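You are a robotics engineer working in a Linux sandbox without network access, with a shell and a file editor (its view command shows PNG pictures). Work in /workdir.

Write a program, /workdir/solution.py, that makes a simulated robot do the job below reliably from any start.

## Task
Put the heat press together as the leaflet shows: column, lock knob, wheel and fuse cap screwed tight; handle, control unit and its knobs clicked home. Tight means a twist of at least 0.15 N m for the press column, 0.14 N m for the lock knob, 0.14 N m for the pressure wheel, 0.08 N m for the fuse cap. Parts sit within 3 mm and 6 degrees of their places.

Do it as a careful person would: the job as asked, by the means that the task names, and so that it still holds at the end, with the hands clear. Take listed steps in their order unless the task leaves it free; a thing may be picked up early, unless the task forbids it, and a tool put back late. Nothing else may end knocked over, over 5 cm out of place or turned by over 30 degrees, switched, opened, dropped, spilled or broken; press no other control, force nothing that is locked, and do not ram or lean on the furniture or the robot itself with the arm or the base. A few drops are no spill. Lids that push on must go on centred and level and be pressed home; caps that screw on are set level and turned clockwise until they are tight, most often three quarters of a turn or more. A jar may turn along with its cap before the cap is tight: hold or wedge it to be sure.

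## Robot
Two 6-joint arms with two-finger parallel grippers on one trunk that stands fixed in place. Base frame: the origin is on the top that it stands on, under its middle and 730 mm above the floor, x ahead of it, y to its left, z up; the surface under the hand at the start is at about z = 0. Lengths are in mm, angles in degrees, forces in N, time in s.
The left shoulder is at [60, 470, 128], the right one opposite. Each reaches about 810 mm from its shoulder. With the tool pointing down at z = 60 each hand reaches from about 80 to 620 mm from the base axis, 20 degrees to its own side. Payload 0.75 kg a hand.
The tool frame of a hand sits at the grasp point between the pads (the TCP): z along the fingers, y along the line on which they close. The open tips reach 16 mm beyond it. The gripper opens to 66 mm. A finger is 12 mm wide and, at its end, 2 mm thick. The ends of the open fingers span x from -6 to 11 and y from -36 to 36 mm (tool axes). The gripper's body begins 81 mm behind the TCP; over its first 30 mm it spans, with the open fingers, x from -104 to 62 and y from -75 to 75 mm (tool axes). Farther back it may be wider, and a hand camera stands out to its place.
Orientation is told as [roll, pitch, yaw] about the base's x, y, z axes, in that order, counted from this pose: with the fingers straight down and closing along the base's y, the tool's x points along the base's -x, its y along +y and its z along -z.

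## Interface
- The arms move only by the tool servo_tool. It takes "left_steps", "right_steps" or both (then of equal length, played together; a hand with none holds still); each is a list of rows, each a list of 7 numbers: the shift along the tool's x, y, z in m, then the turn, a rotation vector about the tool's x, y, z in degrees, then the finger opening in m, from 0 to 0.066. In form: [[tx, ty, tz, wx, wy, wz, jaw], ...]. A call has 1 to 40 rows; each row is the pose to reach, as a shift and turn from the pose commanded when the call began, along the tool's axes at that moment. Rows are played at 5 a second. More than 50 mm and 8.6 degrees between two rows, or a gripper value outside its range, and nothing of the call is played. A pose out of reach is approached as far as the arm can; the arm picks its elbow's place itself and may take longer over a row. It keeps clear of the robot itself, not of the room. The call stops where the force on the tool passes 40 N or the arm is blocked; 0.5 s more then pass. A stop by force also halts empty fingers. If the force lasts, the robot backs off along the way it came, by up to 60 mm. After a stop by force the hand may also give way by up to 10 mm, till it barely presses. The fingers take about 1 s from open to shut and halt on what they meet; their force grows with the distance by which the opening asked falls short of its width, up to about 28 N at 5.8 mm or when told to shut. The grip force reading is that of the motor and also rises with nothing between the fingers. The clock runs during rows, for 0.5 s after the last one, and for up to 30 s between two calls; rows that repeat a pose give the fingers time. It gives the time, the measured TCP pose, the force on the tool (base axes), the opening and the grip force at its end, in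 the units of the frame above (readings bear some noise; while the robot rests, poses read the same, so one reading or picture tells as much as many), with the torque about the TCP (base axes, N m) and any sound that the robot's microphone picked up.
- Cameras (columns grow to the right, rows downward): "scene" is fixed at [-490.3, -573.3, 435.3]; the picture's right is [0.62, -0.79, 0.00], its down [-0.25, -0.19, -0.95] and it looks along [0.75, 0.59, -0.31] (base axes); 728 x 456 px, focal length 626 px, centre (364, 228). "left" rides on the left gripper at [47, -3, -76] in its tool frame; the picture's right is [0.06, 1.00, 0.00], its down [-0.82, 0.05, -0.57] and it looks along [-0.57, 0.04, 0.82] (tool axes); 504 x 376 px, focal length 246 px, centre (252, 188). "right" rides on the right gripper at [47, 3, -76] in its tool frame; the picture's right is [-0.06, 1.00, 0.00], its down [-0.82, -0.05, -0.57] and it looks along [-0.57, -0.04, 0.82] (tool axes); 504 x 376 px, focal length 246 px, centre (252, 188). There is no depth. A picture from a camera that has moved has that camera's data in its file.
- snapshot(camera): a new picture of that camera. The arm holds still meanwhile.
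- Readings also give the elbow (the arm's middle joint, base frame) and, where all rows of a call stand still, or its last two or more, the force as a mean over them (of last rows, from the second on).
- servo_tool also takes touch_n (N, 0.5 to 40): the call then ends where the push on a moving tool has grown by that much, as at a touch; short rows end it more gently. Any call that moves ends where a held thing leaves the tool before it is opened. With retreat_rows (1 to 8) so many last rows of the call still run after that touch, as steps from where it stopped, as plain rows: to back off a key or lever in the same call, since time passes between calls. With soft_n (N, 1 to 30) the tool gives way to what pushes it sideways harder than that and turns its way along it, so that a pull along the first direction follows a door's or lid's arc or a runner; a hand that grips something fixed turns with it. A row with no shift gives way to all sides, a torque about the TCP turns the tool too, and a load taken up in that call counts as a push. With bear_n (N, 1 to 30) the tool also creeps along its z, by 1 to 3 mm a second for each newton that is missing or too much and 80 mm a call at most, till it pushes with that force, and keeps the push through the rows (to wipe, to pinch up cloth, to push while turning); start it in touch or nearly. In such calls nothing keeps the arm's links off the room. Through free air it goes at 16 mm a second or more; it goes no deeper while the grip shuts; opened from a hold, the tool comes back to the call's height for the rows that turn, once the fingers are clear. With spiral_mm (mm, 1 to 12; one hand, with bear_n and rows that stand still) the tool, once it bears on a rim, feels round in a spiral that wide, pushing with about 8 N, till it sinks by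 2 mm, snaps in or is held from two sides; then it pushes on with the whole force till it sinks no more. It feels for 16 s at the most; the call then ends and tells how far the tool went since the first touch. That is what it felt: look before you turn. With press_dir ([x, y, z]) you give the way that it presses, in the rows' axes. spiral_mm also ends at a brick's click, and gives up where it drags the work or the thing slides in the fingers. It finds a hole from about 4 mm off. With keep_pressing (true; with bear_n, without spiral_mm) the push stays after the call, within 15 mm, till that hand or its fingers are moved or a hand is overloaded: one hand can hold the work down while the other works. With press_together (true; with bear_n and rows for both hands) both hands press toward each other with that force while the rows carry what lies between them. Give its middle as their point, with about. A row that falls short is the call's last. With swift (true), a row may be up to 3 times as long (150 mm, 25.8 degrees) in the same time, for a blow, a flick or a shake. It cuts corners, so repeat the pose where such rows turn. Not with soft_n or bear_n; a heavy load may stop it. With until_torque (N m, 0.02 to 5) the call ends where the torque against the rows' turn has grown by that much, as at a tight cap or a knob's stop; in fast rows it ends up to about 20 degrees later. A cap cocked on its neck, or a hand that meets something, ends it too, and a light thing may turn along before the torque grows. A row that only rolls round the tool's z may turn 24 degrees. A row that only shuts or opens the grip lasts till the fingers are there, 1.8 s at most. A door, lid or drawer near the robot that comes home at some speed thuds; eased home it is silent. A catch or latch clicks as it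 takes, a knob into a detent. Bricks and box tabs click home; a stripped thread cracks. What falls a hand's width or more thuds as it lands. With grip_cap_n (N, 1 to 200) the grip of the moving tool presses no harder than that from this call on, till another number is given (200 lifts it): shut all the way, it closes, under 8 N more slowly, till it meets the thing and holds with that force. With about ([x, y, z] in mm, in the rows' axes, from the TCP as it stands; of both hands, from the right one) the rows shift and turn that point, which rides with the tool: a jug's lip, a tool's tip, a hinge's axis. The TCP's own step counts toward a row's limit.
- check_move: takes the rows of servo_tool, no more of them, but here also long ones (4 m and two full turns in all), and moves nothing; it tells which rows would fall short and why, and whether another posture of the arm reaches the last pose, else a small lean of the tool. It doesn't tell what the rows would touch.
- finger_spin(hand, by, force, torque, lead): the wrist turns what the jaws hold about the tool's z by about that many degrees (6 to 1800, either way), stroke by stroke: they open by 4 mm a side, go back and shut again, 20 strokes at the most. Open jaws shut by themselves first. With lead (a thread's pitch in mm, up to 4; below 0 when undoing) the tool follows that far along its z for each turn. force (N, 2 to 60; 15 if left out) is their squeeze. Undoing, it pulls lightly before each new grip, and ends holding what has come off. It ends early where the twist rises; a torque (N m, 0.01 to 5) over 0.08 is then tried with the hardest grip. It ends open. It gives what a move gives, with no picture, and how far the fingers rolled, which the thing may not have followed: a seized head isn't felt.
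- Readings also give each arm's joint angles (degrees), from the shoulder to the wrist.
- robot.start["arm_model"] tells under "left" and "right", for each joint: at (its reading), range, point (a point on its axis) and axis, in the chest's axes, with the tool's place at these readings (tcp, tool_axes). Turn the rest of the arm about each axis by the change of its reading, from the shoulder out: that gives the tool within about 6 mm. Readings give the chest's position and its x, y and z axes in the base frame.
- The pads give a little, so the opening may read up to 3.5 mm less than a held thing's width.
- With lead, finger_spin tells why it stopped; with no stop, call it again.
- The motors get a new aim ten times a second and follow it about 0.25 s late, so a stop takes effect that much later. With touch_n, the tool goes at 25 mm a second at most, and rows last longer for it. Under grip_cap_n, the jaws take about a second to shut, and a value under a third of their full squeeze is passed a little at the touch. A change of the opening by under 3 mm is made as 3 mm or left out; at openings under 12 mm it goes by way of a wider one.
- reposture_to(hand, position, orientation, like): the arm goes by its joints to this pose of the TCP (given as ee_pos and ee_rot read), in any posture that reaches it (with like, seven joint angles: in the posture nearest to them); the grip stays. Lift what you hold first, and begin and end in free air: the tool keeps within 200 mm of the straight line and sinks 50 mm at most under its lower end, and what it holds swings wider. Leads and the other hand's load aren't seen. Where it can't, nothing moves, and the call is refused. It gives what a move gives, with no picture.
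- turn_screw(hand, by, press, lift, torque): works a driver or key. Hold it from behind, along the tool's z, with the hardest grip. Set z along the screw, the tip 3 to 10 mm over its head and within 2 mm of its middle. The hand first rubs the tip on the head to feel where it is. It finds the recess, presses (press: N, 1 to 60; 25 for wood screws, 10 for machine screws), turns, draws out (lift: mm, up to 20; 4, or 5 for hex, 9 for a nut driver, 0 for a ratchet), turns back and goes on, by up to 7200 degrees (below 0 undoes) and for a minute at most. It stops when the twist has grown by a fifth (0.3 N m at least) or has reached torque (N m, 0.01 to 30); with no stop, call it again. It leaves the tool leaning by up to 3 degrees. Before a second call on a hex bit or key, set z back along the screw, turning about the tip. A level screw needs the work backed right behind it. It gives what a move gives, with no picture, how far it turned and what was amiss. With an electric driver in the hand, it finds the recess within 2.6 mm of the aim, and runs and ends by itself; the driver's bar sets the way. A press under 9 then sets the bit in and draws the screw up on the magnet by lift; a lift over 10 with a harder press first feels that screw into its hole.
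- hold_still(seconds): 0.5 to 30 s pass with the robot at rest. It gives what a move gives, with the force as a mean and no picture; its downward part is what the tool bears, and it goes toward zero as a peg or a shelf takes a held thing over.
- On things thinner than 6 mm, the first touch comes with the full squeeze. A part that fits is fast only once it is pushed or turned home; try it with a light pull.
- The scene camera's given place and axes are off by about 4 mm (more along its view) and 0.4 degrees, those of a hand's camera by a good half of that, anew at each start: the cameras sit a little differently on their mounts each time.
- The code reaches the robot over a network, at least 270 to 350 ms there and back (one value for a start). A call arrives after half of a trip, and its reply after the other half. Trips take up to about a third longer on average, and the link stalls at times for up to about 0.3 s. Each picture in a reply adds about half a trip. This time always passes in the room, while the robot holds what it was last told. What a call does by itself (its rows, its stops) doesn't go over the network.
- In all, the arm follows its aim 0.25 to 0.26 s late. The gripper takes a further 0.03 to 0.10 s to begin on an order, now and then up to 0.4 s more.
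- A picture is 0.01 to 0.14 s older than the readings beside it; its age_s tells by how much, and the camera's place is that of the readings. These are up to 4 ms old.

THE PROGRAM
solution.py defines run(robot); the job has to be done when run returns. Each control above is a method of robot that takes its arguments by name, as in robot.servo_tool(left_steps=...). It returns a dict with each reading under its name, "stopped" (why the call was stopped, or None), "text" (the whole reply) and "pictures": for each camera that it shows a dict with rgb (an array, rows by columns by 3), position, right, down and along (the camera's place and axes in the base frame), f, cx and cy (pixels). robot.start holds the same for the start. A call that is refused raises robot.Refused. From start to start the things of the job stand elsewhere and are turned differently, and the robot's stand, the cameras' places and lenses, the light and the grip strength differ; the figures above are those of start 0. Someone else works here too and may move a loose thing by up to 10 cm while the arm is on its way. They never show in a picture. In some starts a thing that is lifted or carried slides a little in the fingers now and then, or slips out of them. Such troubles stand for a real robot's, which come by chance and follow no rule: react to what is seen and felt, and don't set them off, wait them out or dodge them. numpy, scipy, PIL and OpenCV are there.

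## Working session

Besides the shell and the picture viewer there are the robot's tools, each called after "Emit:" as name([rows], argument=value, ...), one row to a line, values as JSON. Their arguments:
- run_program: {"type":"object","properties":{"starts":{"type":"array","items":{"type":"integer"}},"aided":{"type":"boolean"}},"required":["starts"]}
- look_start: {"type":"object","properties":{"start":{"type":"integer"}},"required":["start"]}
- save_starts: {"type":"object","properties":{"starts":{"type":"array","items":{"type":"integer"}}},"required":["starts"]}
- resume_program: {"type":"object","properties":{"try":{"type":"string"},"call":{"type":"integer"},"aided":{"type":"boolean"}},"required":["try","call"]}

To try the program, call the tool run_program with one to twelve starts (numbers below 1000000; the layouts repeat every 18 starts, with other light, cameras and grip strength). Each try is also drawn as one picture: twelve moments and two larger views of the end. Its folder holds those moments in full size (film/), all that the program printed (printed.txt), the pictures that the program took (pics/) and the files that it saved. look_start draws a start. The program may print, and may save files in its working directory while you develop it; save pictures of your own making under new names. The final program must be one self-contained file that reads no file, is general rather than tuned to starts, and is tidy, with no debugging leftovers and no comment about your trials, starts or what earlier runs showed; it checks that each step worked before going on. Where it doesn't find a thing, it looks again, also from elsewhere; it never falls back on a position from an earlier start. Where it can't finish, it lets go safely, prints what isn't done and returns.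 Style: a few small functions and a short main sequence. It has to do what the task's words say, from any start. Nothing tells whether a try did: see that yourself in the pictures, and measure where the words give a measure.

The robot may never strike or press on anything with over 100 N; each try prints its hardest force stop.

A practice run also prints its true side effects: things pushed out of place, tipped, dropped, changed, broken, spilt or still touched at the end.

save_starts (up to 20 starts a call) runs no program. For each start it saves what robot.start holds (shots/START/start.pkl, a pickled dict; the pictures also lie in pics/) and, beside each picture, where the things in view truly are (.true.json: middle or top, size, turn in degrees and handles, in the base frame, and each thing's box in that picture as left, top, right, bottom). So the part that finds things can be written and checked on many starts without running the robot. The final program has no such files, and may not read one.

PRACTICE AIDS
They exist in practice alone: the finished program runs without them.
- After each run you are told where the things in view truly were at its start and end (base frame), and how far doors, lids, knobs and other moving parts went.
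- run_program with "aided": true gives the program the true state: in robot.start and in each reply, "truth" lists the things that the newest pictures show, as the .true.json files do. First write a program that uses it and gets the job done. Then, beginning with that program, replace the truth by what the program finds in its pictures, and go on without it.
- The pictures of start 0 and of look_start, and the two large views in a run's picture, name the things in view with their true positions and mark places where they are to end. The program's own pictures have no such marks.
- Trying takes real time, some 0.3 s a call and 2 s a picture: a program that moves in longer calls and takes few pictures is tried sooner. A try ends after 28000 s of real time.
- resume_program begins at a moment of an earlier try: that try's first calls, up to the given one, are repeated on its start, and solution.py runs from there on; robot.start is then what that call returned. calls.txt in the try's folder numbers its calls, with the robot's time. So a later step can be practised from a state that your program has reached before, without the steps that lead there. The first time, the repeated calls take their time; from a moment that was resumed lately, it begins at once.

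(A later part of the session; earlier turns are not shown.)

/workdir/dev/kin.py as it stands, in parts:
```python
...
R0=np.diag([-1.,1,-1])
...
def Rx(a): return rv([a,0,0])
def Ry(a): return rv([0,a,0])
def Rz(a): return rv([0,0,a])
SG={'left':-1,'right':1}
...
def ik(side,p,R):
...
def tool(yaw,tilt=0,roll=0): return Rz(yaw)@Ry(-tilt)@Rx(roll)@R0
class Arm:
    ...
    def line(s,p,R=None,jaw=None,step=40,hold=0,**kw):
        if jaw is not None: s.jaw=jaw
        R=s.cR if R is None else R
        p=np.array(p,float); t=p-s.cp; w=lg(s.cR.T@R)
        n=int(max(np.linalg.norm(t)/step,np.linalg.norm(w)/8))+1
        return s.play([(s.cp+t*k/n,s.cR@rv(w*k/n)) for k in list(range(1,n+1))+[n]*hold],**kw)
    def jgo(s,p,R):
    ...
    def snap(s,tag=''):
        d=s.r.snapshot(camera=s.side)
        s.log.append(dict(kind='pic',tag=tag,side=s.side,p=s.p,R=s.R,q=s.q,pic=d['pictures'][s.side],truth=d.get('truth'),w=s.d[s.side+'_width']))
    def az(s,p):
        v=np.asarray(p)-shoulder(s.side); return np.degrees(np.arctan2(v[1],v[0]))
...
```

```bash
cd /workdir; ls runs/004_start2/ runs/004_start2/pics/*.png | xargs -n1 basename | tr '\n' ' '; F=$(ls runs/004_start2/pics/*.png | grep -v 000_); python3 dev/mont.py -r -c 4 -s 1.5 --crop 120,20,390,260 $(echo "$F" | head -12)
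```

```text
000_left.png 000_right.png 000_scene.png 003_left.png 006_left.png 008_left.png 011_left.png 013_left.png 015_left.png 018_left.png 020_left.png 025_right.png 028_right.png 030_right.png 032_right.png 035_right.png 040_left.png 042_left.png 044_left.png 047_left.png 049_left.png 052_left.png 055_left.png 057_left.png 060_left.png 062_left.png 066_right.png 069_right.png 071_right.png 074_right.png 076_right.png 078_right.png 081_right.png : calls.txt film film.png log.pkl pics printed.txt solution.py 
```

View /workdir/view/m.png

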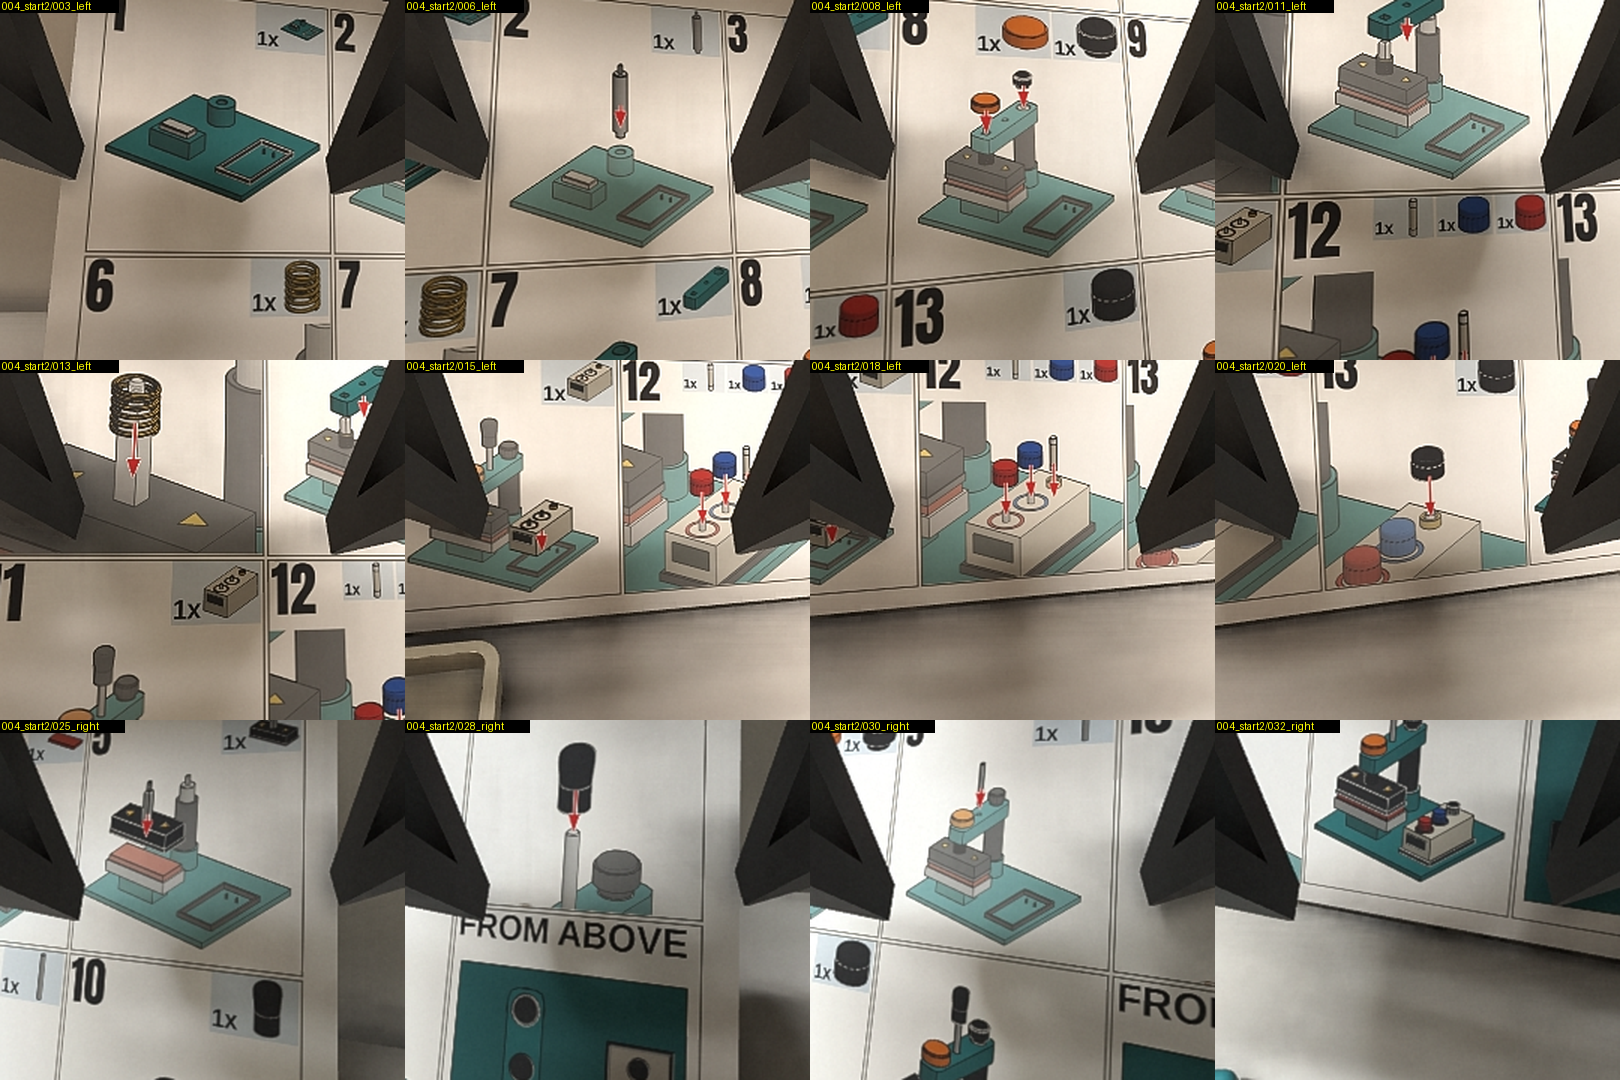

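```bash
cd /workdir; P=runs/004_start2/pics; python3 dev/mont.py -c 3 $P/040_left.png $P/044_left.png $P/052_left.png $P/057_left.png $P/062_left.png $P/066_right.png $P/071_right.png $P/078_right.png $P/081_right.png
```

```text
(no output)
```

View /workdir/view/m.png

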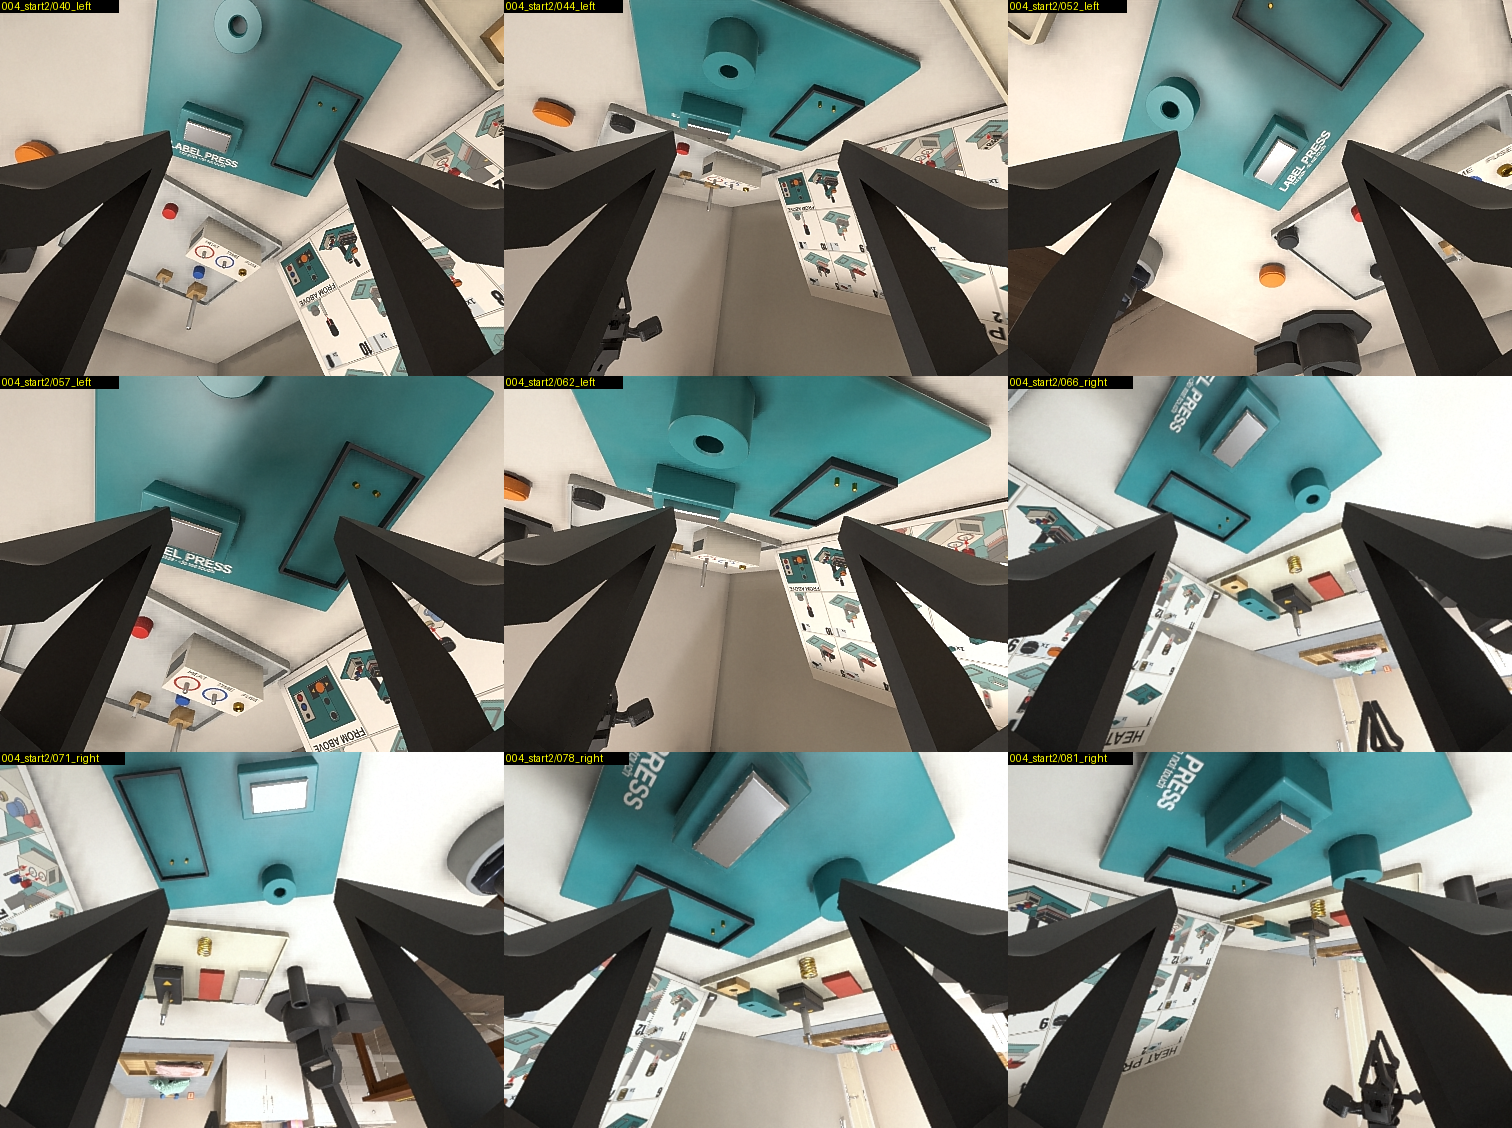

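```bash
cd /workdir; cat > dev/rect.py <<'EOF'
import sys;sys.path.insert(0,'dev')
from kin import *
import cv2
def camof(pic): return np.array(pic['position'],float),np.array([pic['right'],pic['down'],pic['along']]).T
def proj(P,c,Rc,f=246.4,cx=251.5,cy=187.5):
    v=(P-c)@Rc; return np.stack([cx+f*v[...,0]/v[...,2],cy+f*v[...,1]/v[...,2]],-1)
def rect(rgb,c,Rc,o,Ro,z,half,s,grid=20):
    g=np.arange(-half,half,1/s); X,Y=np.meshgrid(g,-g)
    P=np.stack([X,Y,0*X+z],-1)@Ro.T+o; uv=proj(P,c,Rc).astype(np.float32)
    im=cv2.remap(rgb,uv[...,0],uv[...,1],cv2.INTER_CUBIC); ov=im.copy()
    for k in range(-(half//grid)*grid,half,grid):
        i=int((k+half)*s); cv2.line(ov,(i,0),(i,9999),(255,255,0) if k else (255,0,0),1); cv2.line(ov,(0,i),(9999,i),(255,255,0) if k else (255,0,0),1)
    return cv2.addWeighted(im,.7,ov,.3,0)
EOF
python3 -c "
import sys;sys.path.insert(0,'dev')
from rect import *
from PIL import Image
log=pickle.load(open('runs/004_start2/log.pkl','rb'))
B=[e for e in log if e['kind']=='pic' and e['tag']=='base']
ims=[rect(B[i]['pic']['rgb'],*camof(B[i]['pic']),np.array([315,45,0]),Rz(18),z,150,2.4) for z in (10,45) for i in (0,10)]
Image.fromarray(np.vstack([np.hstack(ims[:2]),np.hstack(ims[2:])])).save('view/m.png')
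for e in log:
    if e['kind']=='move' and e['side']=='left':
        q=np.delete(e['d'][e['side']+'_joint angles'],2); print(np.round(e['cq']),np.round(q-e['cq'],1),np.round(e['d'][e['side']+'_ee_pos']-e['cp'],1))
"
```

```text
[ 28.  26.  63. -11.  57.  19.] [ 0.  -0.5  0.2  0.9  1.   0.1] [-5.1 -0.6  1.4]
[ 35.  38.  44. -12.  66.  21.] [-0.1 -0.6  0.5  0.7  0.3 -0.2] [-3.2  0.5  2.3]
[ 44.  41.  54. -17.  55.  31.] [-0.3 -0.  -1.6  0.8  1.2 -0.7] [1.9 0.1 8.6]
[ 38.  29.  74. -17.  45.  30.] [ 0.   2.4 -1.2  0.7  0.4 -0.4] [  1.6  -3.9 -17. ]
[ 33.  23.  84. -16.  41.  28.] [ 0.   2.3 -1.1  0.6  0.2 -0.3] [  2.5  -3.  -16.2]
[ 37.  24.  92. -13.  41.  29.] [-0.4 -0.  -0.7 -0.1 -0.1 -1.3] [5.9 0.6 5.1]
[ 40.  28.  85. -13.  44.  30.] [-0.4 -1.1  0.9  0.9 -0.3 -1. ] [-1.1  3.5  4.2]
[ 46.  39.  66. -13.  53.  32.] [-0.3 -1.1  1.3  0.3 -0.6 -0.3] [-0.7  3.6  3.5]
[ 53.  23.  69. -14.  67.  36.] [-0.1  1.2  0.6  0.2 -0.5 -0.1] [  0.8  -0.2 -15. ]
[ 16. -20. 105.   0.  96.  16.] [-0.5  0.9 -0.5  0.4 -0.4 -0.5] [ 5.  -0.6 -1.3]
[59. 20. 62. -0. 97.  0.] [-0.1 -0.9  1.1  0.  -0.3  0.4] [-0.8  3.5  1.5]
[ 59.  -6. 105.   0.  62.   0.] [-0.   1.1 -0.5 -0.1  0.4 -0.1] [ 1.2 -1.6 -5.3]
[ 59. -24. 137.  -0.  27.   0.] [ 0.2  0.7 -0.6 -0.5  0.5  0.5] [ 0.7 -1.5 -1.3]
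[68. 12. 77. -8. 84. 50.] [-0.1 -1.   1.1 -0.2 -0.6 -0.4] [-0.1  3.5  1.9]
[ 50.  12.  77.   8.  84. -50.] [ 0.1 -0.6  0.4 -0.1 -0.1  0.3] [-1.7  1.1  2.3]
[ 56.  28.  58.  -0.  94. -83.] [-0.1 -0.6  0.5 -0.2 -0.2  0.1] [0.5 2.1 3. ]
[62. 28. 58. -0. 94. 83.] [-0.  -0.2  0.3  0.  -0.1 -0.4] [0.4 0.9 0.7]
[59. 26. 70.  0. 84.  0.] [ 0.1  1.3 -0.1 -0.2  0.   0.4] [  0.6  -1.  -10.4]
[ 59.   3. 110.   0.  42.  -0.] [ 0.1  1.4 -0.6 -0.   0.6 -0.1] [ 0.5 -1.3 -7.6]
[ 59.  -9. 137.   0.   7.  -0.] [-0.   0.9 -0.6 -0.5  0.5  0.7] [ 1.6 -1.3 -3.7]
[ 16. -20. 105.   0.  96.  16.] [ 0.1  1.   0.6  0.6 -0.7 -0.3] [ 1.6 -3.3 -7.8]
```

View /workdir/view/m.png

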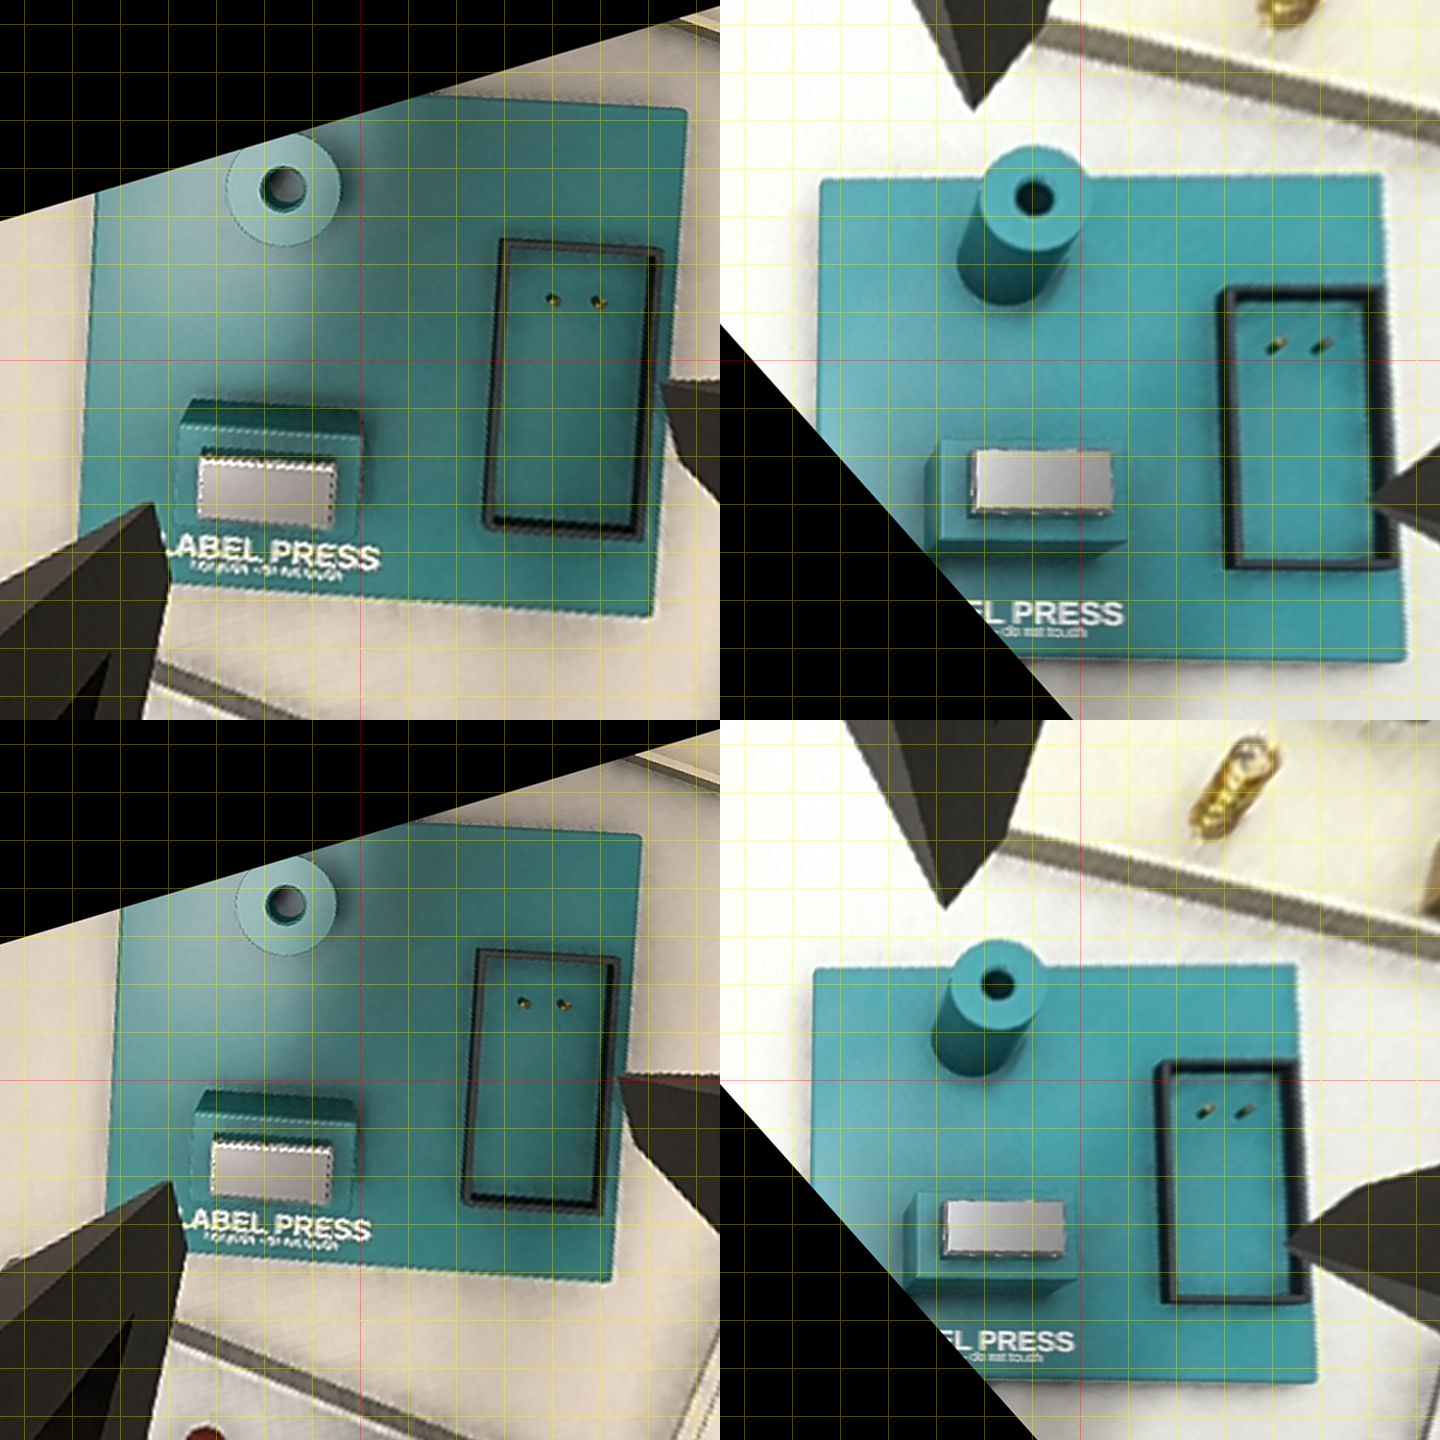

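```bash
cd /workdir; cat > dev/e2.py <<'EOF'
def run(robot):
    log=[]; L=Arm(robot,'left',log); R=Arm(robot,'right',log)
    T={t['name']:t for t in robot.start['truth']}
    T['fuse']=dict(centre=[385,-335,21],foot_top_z=[5,37]); T['fuse cap']=dict(centre=[313,-415,7],foot_top_z=[0,14])
    R.jgo([300,-400,250],tool(0))
    for A,names in ((L,['press column','press arm','heater head','silicone pad','lower platen','spacer tube','coil spring']),(R,['control unit','handle rod','fuse','time knob','fuse cap','heat knob','handle grip','pressure wheel'])):
        for n in names:
            t=np.array(T[n]['centre']); top=T[n]['foot_top_z'][1]; a=A.az(t)
            A.jgo([t[0],t[1],230],tool(a)); A.snap(n)
            for yaw,h,back in ((0,75,25),(90,40,10),(-90,40,10),(0,28,0)):
                Rt=tool(a+yaw)
                A.jgo(np.array([t[0],t[1],max(top+h,85 if A is L else 0)])+Rt[:,0]*back,Rt); A.snap(n)
            A.line([t[0],t[1],230])
        A.jgo([300,-400*SG[A.side],260],tool(0))
    pickle.dump(log,open('log.pkl','wb'))
EOF
cat dev/kin.py dev/e2.py > solution.py
```

```text
(no output)
```

Emit:
run_program(starts=[13], aided=true)

```text
start 13: the program ran to its end; ended at 289 s after 168 calls; force stops 0; side effects: none; picture: runs/005_start13/film.png
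truly, at the start (base frame, mm): heat press base middle [348.0, 66.0, 25.0], turned -8.0 degrees; lower platen middle [227.0, 407.0, 15.0], turned -91.0 degrees; silicone pad middle [310.0, 406.0, 11.0], turned -91.0 degrees; heater head middle [395.0, 404.0, 54.0], turned -91.0 degrees; coil spring middle [48.0, 232.0, 13.0], turned 5.0 degrees; spacer tube middle [317.0, 312.0, 45.0], turned -168.0 degrees; press arm middle [470.0, 377.0, 18.0], turned -1.0 degrees; fuse middle [385.0, -335.0, 21.0], turned -90.0 degrees; press column middle [457.0, 259.0, 73.0], turned -91.0 degrees; pressure wheel middle [83.0, -280.0, 12.0], turned -80.0 degrees; handle rod middle [460.0, -335.0, 48.0], turned -90.0 degrees; handle grip middle [255.0, -177.0, 18.0], turned -145.0 degrees; control unit middle [425.0, -175.0, 34.0], turned -90.0 degrees; heat knob middle [322.0, -150.0, 13.0], turned 5.0 degrees; time knob middle [334.0, -295.0, 13.0], turned 119.0 degrees; fuse cap middle [313.0, -415.0, 7.0], turned 2.0 degrees
truly, at the end (base frame, mm): heat press base middle [348.0, 66.0, 25.0], turned -8.0 degrees; lower platen middle [227.0, 407.0, 15.0], turned -91.0 degrees; silicone pad middle [310.0, 406.0, 11.0], turned -91.0 degrees; heater head middle [395.0, 404.0, 54.0], turned -91.0 degrees; coil spring middle [48.0, 232.0, 13.0], turned 5.0 degrees; spacer tube middle [317.0, 312.0, 45.0], turned -168.0 degrees; press arm middle [470.0, 377.0, 18.0], turned -1.0 degrees; fuse middle [385.0, -335.0, 21.0], turned -90.0 degrees; press column middle [457.0, 259.0, 73.0], turned -91.0 degrees; lock knob middle [59.0, -129.0, 12.0], turned -115.0 degrees; pressure wheel middle [150.0, -206.0, 12.0], turned -75.0 degrees; handle rod middle [460.0, -335.0, 48.0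], turned -90.0 degrees; handle grip middle [255.0, -177.0, 18.0], turned -145.0 degrees; control unit middle [425.0, -175.0, 34.0], turned -90.0 degrees; heat knob middle [322.0, -150.0, 13.0], turned 5.0 degrees; time knob middle [334.0, -295.0, 13.0], turned 119.0 degrees
```

```bash
cd /workdir; F=$(ls runs/005_start13/pics/*.png | grep -v 000_); echo "$F" | wc -l; python3 dev/mont.py -c 5 --crop 92,0,412,200 $(echo "$F" | head -35); python3 dev/mont.py -o view/m2.png -c 5 --crop 92,0,412,190 $(echo "$F" | tail -n +36)
```

```text
75
```

View /workdir/view/m.png

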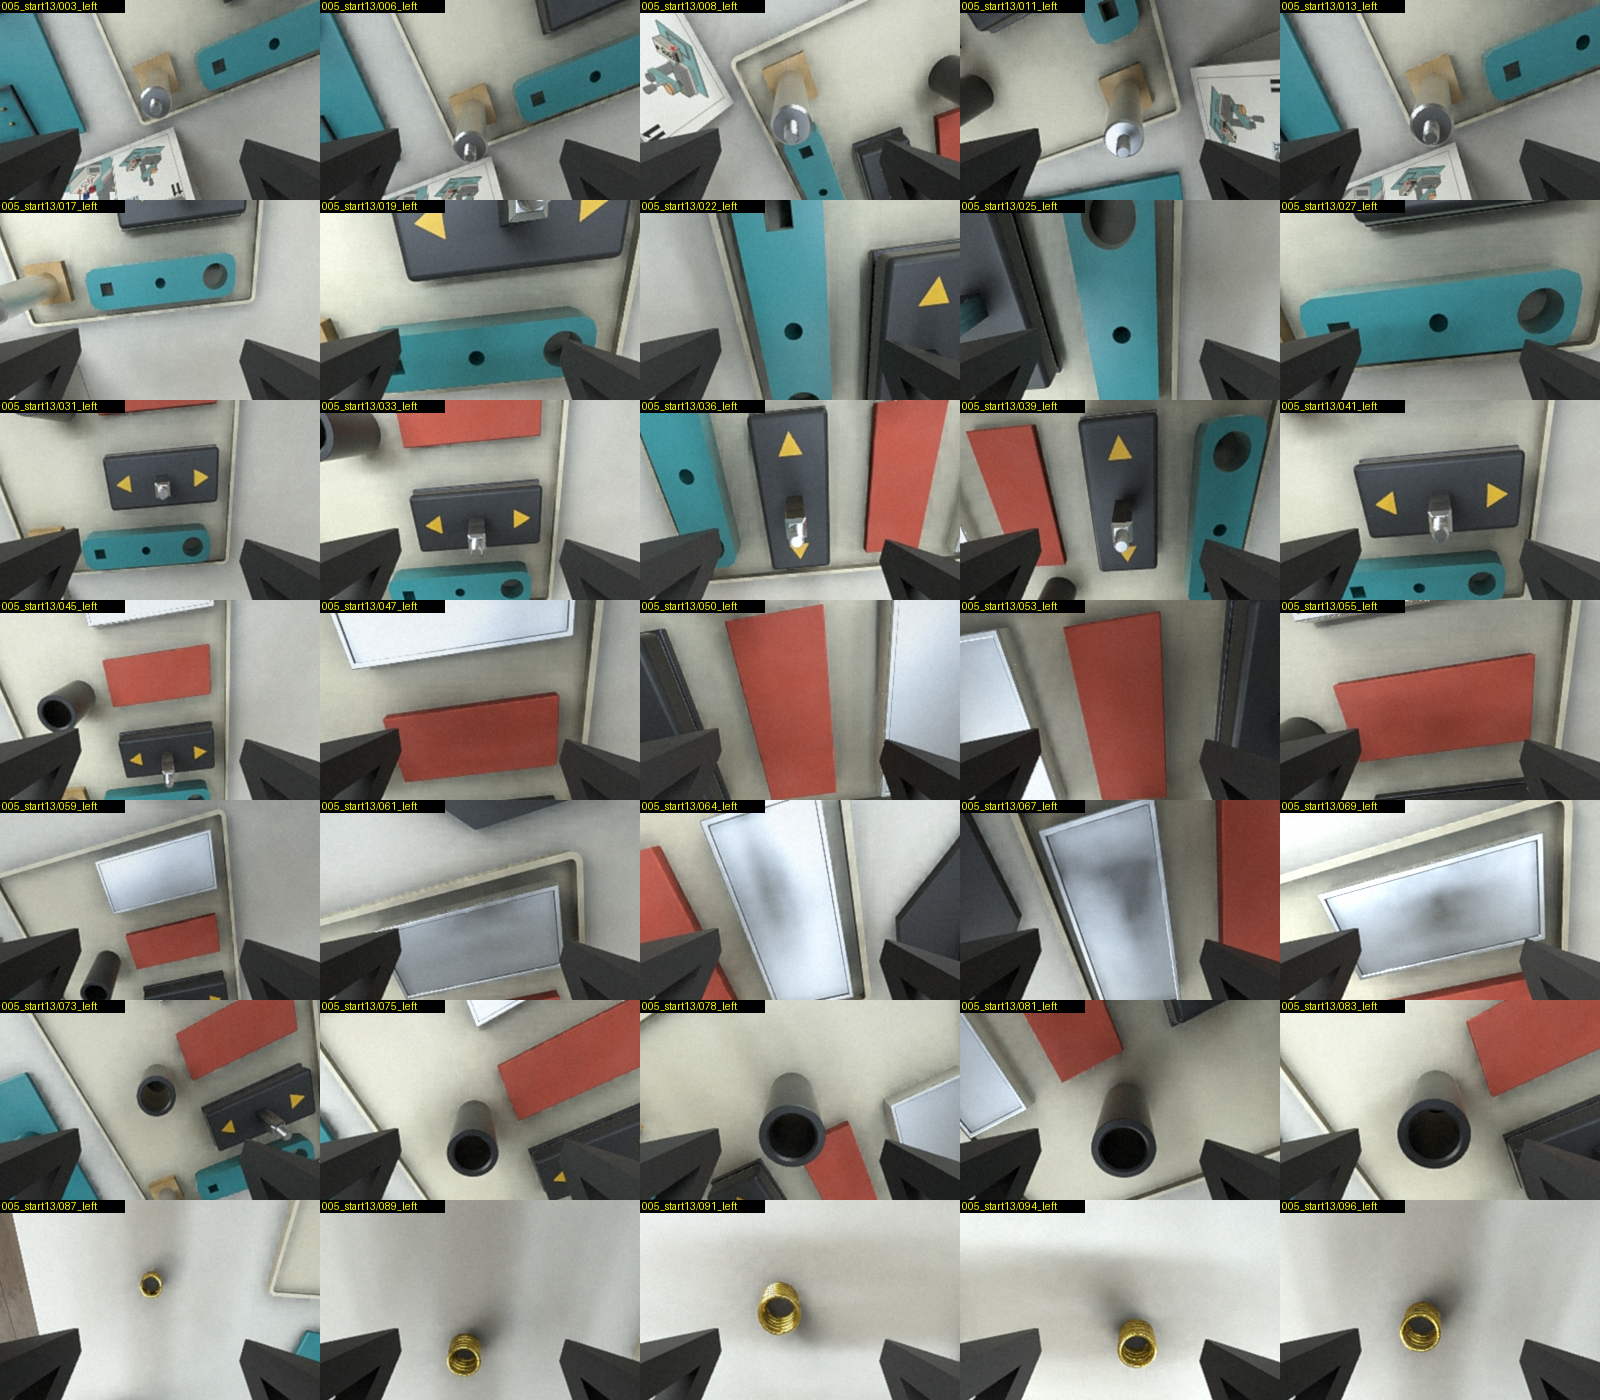

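View /workdir/view/m2.png

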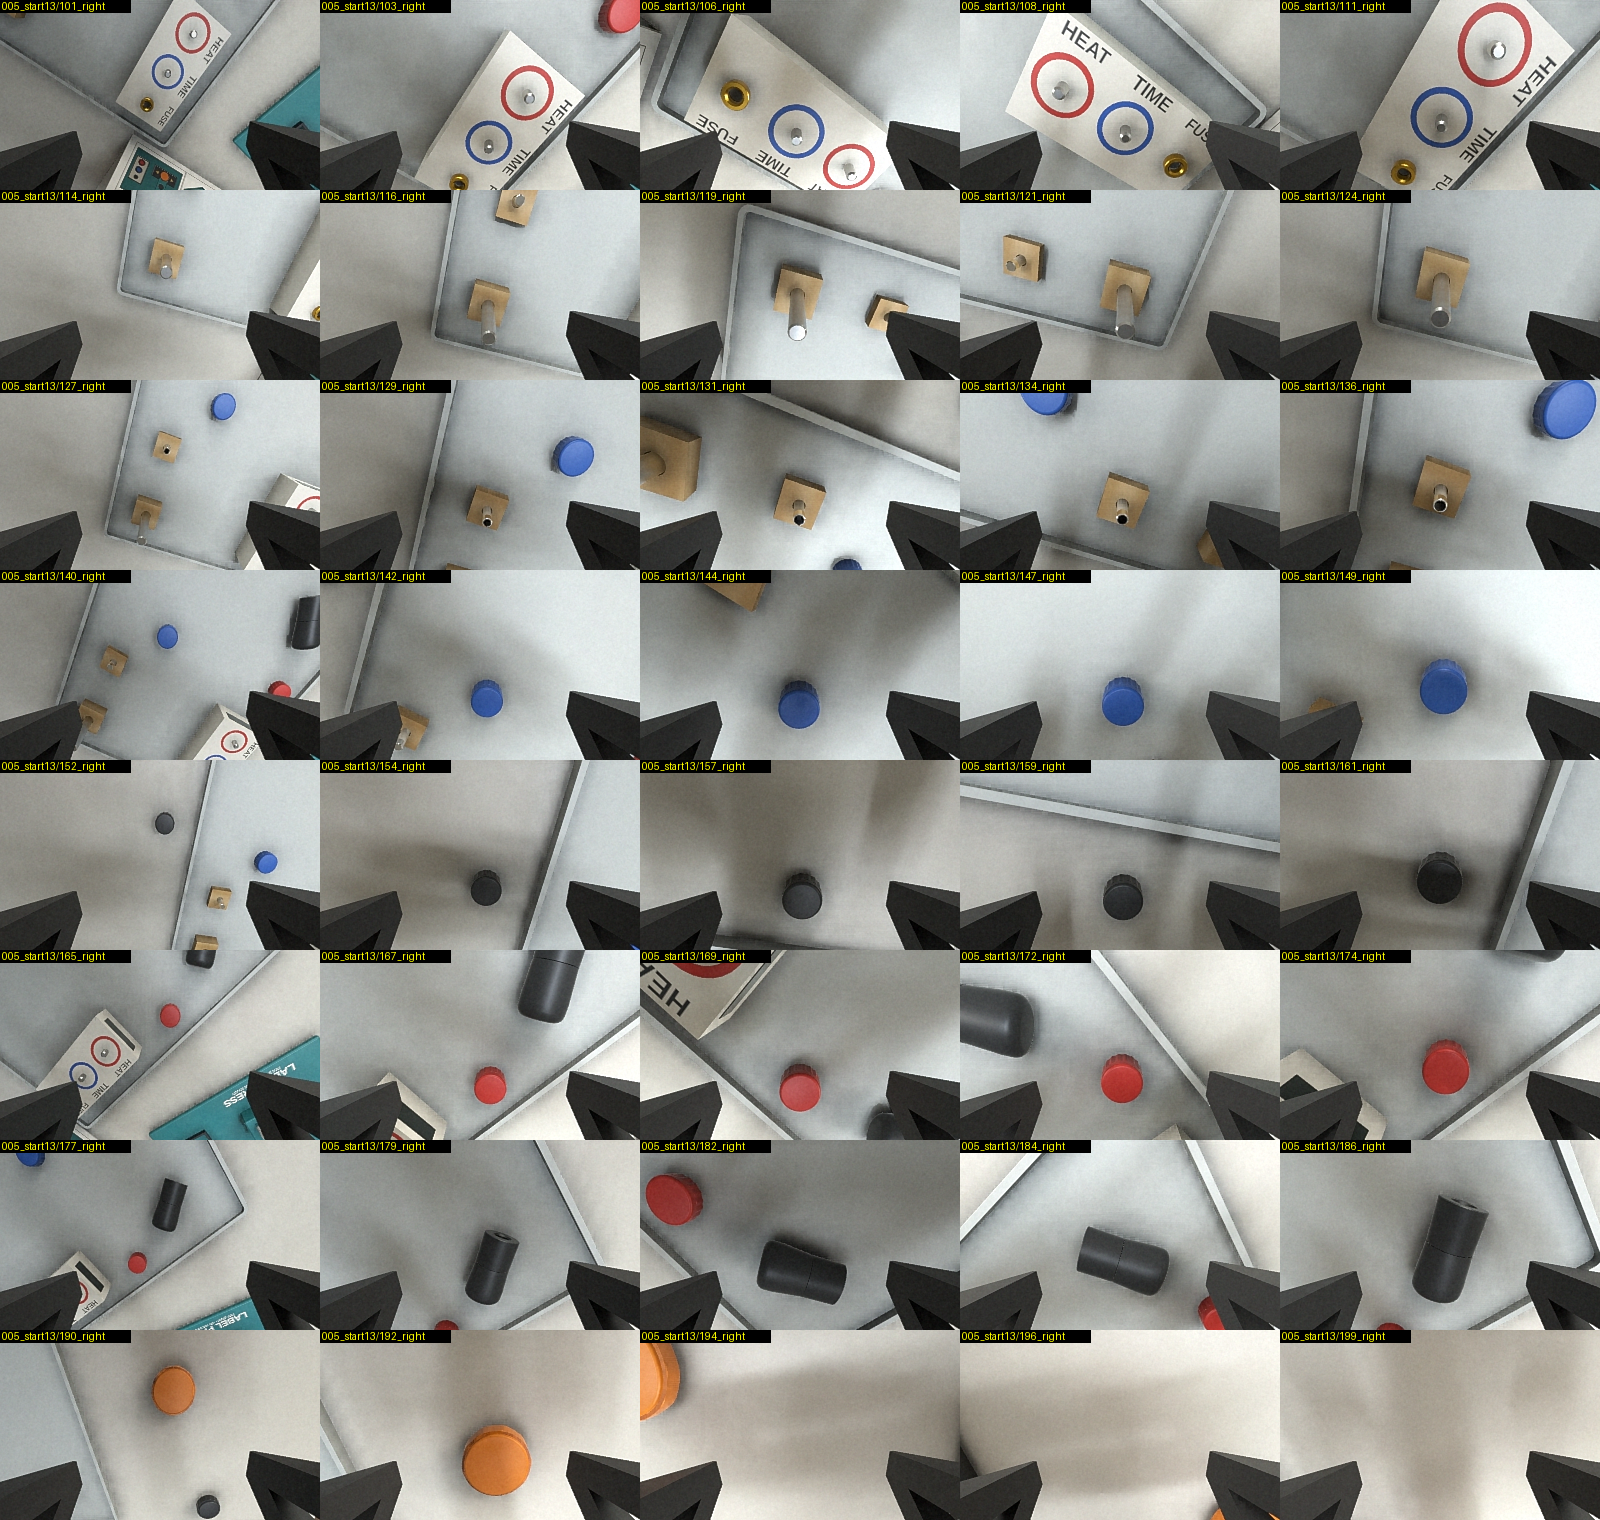

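```bash
cd /workdir
cat > dev/e3.py <<'EOF'
def run(robot):
    log=[]; L=Arm(robot,'left',log); R=Arm(robot,'right',log)
    T={t['name']:t for t in robot.start['truth']}
    rng=np.random.default_rng(1)
    for A in (R,L):
        A.jgo([300,-400*SG[A.side],260],tool(0))
        A.jgo([300,-700*SG[A.side],200],tool(0,-15))
        for j in (66,50,35,20,10,0,66):
            A.line(A.cp,jaw=j,hold=3); A.snap('finger')
        A.jgo([300,-400*SG[A.side],260],tool(0))
    b=np.array(T['heat press base']['centre'])
    for A in (L,R):
        a=A.az(b); n=0
        A.jgo([250,-120*SG[A.side],230],tool(a))
        while n<36:
            Rt=Rz(a)@Ry(-rng.uniform(-20,30))@Rx(rng.uniform(-25,25))@Rz(rng.uniform(-150,150))@R0
            off=np.radians(rng.uniform(14,20)); p=b+[*rng.uniform(-20,20,2),0]-Rt@(np.array([47,0,-76])+np.array([-np.sin(off),0,np.cos(off)])*rng.uniform(230,360))
            if ik(A.side,p,Rt) is None or p[2]<175 or p[0]>390 or np.hypot(*p[:2])<220: continue
            A.jgo(p,Rt); A.snap('base'); n+=1
        p=b-Rz(a)@[70,0,0]+[0,0,150]
        A.jgo(p,tool(a))
        if A is L:
          for ax in range(3):
            for k in (2,4,6,8,10,12,10,8,6,4,2,0,-2,-4,-6,-8,-6,-4,-2,0):
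                A.line(p+Rz(a)[:,ax]*k*(1.5 if ax==2 else 1)); A.snap('stair%d'%ax)
        A.line(p+[0,0,60]); A.jgo([300,-400*SG[A.side],260],tool(0))
    pickle.dump(log,open('log.pkl','wb'))
EOF
cat dev/kin.py dev/e3.py > solution.py
```

```text
(no output)
```

Emit:
run_program(starts=[2,12], aided=true)

```text
start 2: the program ran to its end; ended at 494 s after 306 calls; force stops 1, the hardest at 65 N; side effects: none; picture: runs/006_start2/film.png
truly, at the start (base frame, mm): heat press base middle [315.0, 45.0, 25.0], turned 18.0 degrees; lower platen middle [232.0, 392.0, 15.0], turned -90.0 degrees; silicone pad middle [315.0, 392.0, 11.0], turned -90.0 degrees; heater head middle [400.0, 392.0, 54.0], turned -90.0 degrees; coil spring middle [327.0, 255.0, 18.0], turned 46.0 degrees; spacer tube middle [147.0, 320.0, 40.0], turned -4.0 degrees; press arm middle [475.0, 367.0, 18.0], turned 0.0 degrees; press column middle [465.0, 248.0, 73.0], turned -90.0 degrees; lock knob middle [212.0, -136.0, 17.0], turned -63.0 degrees; pressure wheel middle [129.0, -199.0, 12.0], turned -149.0 degrees; handle rod middle [460.0, -335.0, 48.0], turned -90.0 degrees; handle grip middle [276.0, -322.0, 18.0], turned -78.0 degrees; control unit middle [425.0, -175.0, 34.0], turned -90.0 degrees; heat knob middle [315.0, -170.0, 13.0], turned -90.0 degrees; time knob middle [431.0, -278.0, 13.0], turned -159.0 degrees; control tray middle [350.0, -250.0, 13.0], turned -90.0 degrees
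truly, at the end (base frame, mm): heat press base middle [315.0, 45.0, 25.0], turned 18.0 degrees; lower platen middle [232.0, 392.0, 15.0], turned -90.0 degrees; silicone pad middle [315.0, 392.0, 11.0], turned -90.0 degrees; heater head middle [400.0, 392.0, 54.0], turned -90.0 degrees; coil spring middle [327.0, 255.0, 18.0], turned 46.0 degrees; spacer tube middle [147.0, 320.0, 40.0], turned -4.0 degrees; press arm middle [475.0, 367.0, 18.0], turned 0.0 degrees; fuse middle [385.0, -335.0, 21.0], turned -90.0 degrees; press column middle [465.0, 248.0, 73.0], turned -90.0 degrees; lock knob middle [212.0, -136.0, 17.0], turned -63.0 degrees; pressure wheel middle [129.0, -199.0, 12.0], turned -149.0 degrees; handle rod middle [460.0, -335.0, 48.0], turned -90.0 degrees; handle grip middle [276.0, -322.0, 18.0], turned -78.0 degrees; control unit middle [425.0, -175.0, 34.0], turned -90.0 degrees; heat knob middle [315.0, -170.0, 13.0], turned -90.0 degrees; time knob middle [431.0, -278.0, 13.0], turned -159.0 degrees
STOP stopped in row 8 (right hand): the force on the tool passed its limit at 65 N (the readings are from after the stop); the commanded pose is now the measured one

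start 12: the program ran to its end; ended at 482 s after 306 calls; force stops 1, the hardest at 46 N; side effects: none; picture: runs/006_start12/film.png
truly, at the start (base frame, mm): heat press base middle [299.0, 4.0, 25.0], turned 165.0 degrees; lower platen middle [232.0, 342.0, 15.0], turned -90.0 degrees; silicone pad middle [315.0, 342.0, 11.0], turned -90.0 degrees; heater head middle [400.0, 342.0, 54.0], turned -90.0 degrees; spacer tube middle [303.0, 214.0, 45.0], turned 42.0 degrees; press arm middle [475.0, 317.0, 18.0], turned 0.0 degrees; fuse middle [385.0, -385.0, 21.0], turned -90.0 degrees; press column middle [465.0, 198.0, 73.0], turned -90.0 degrees; lock knob middle [228.0, -263.0, 17.0], turned -113.0 degrees; pressure wheel middle [28.0, -268.0, 12.0], turned -76.0 degrees; handle grip middle [238.0, -366.0, 18.0], turned 132.0 degrees; control unit middle [425.0, -225.0, 34.0], turned -90.0 degrees; heat knob middle [315.0, -220.0, 13.0], turned -90.0 degrees; time knob middle [365.0, -345.0, 13.0], turned 63.0 degrees; fuse cap middle [339.0, -284.0, 12.0], turned 1.0 degrees; heat press leaflet middle [615.0, -5.0, 133.0], turned -90.0 degrees
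truly, at the end (base frame, mm): heat press base middle [299.0, 4.0, 25.0], turned 165.0 degrees; lower platen middle [232.0, 342.0, 15.0], turned -90.0 degrees; silicone pad middle [315.0, 342.0, 11.0], turned -90.0 degrees; heater head middle [400.0, 342.0, 54.0], turned -90.0 degrees; spacer tube middle [303.0, 214.0, 45.0], turned 42.0 degrees; press arm middle [475.0, 317.0, 18.0], turned 0.0 degrees; fuse middle [385.0, -385.0, 21.0], turned -90.0 degrees; press column middle [465.0, 198.0, 73.0], turned -90.0 degrees; lock knob middle [228.0, -263.0, 17.0], turned -113.0 degrees; pressure wheel middle [28.0, -268.0, 12.0], turned -76.0 degrees; handle rod middle [460.0, -385.0, 48.0], turned -90.0 degrees; handle grip middle [238.0, -366.0, 18.0], turned 132.0 degrees; control unit middle [425.0, -225.0, 34.0], turned -90.0 degrees; heat knob middle [315.0, -220.0, 13.0], turned -90.0 degrees; time knob middle [365.0, -345.0, 13.0], turned 63.0 degrees; fuse cap middle [339.0, -284.0, 12.0], turned 1.0 degrees
STOP stopped in row 8 (right hand): the force on the tool passed its limit at 46 N (the readings are from after the stop); the commanded pose is now the measured one
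```

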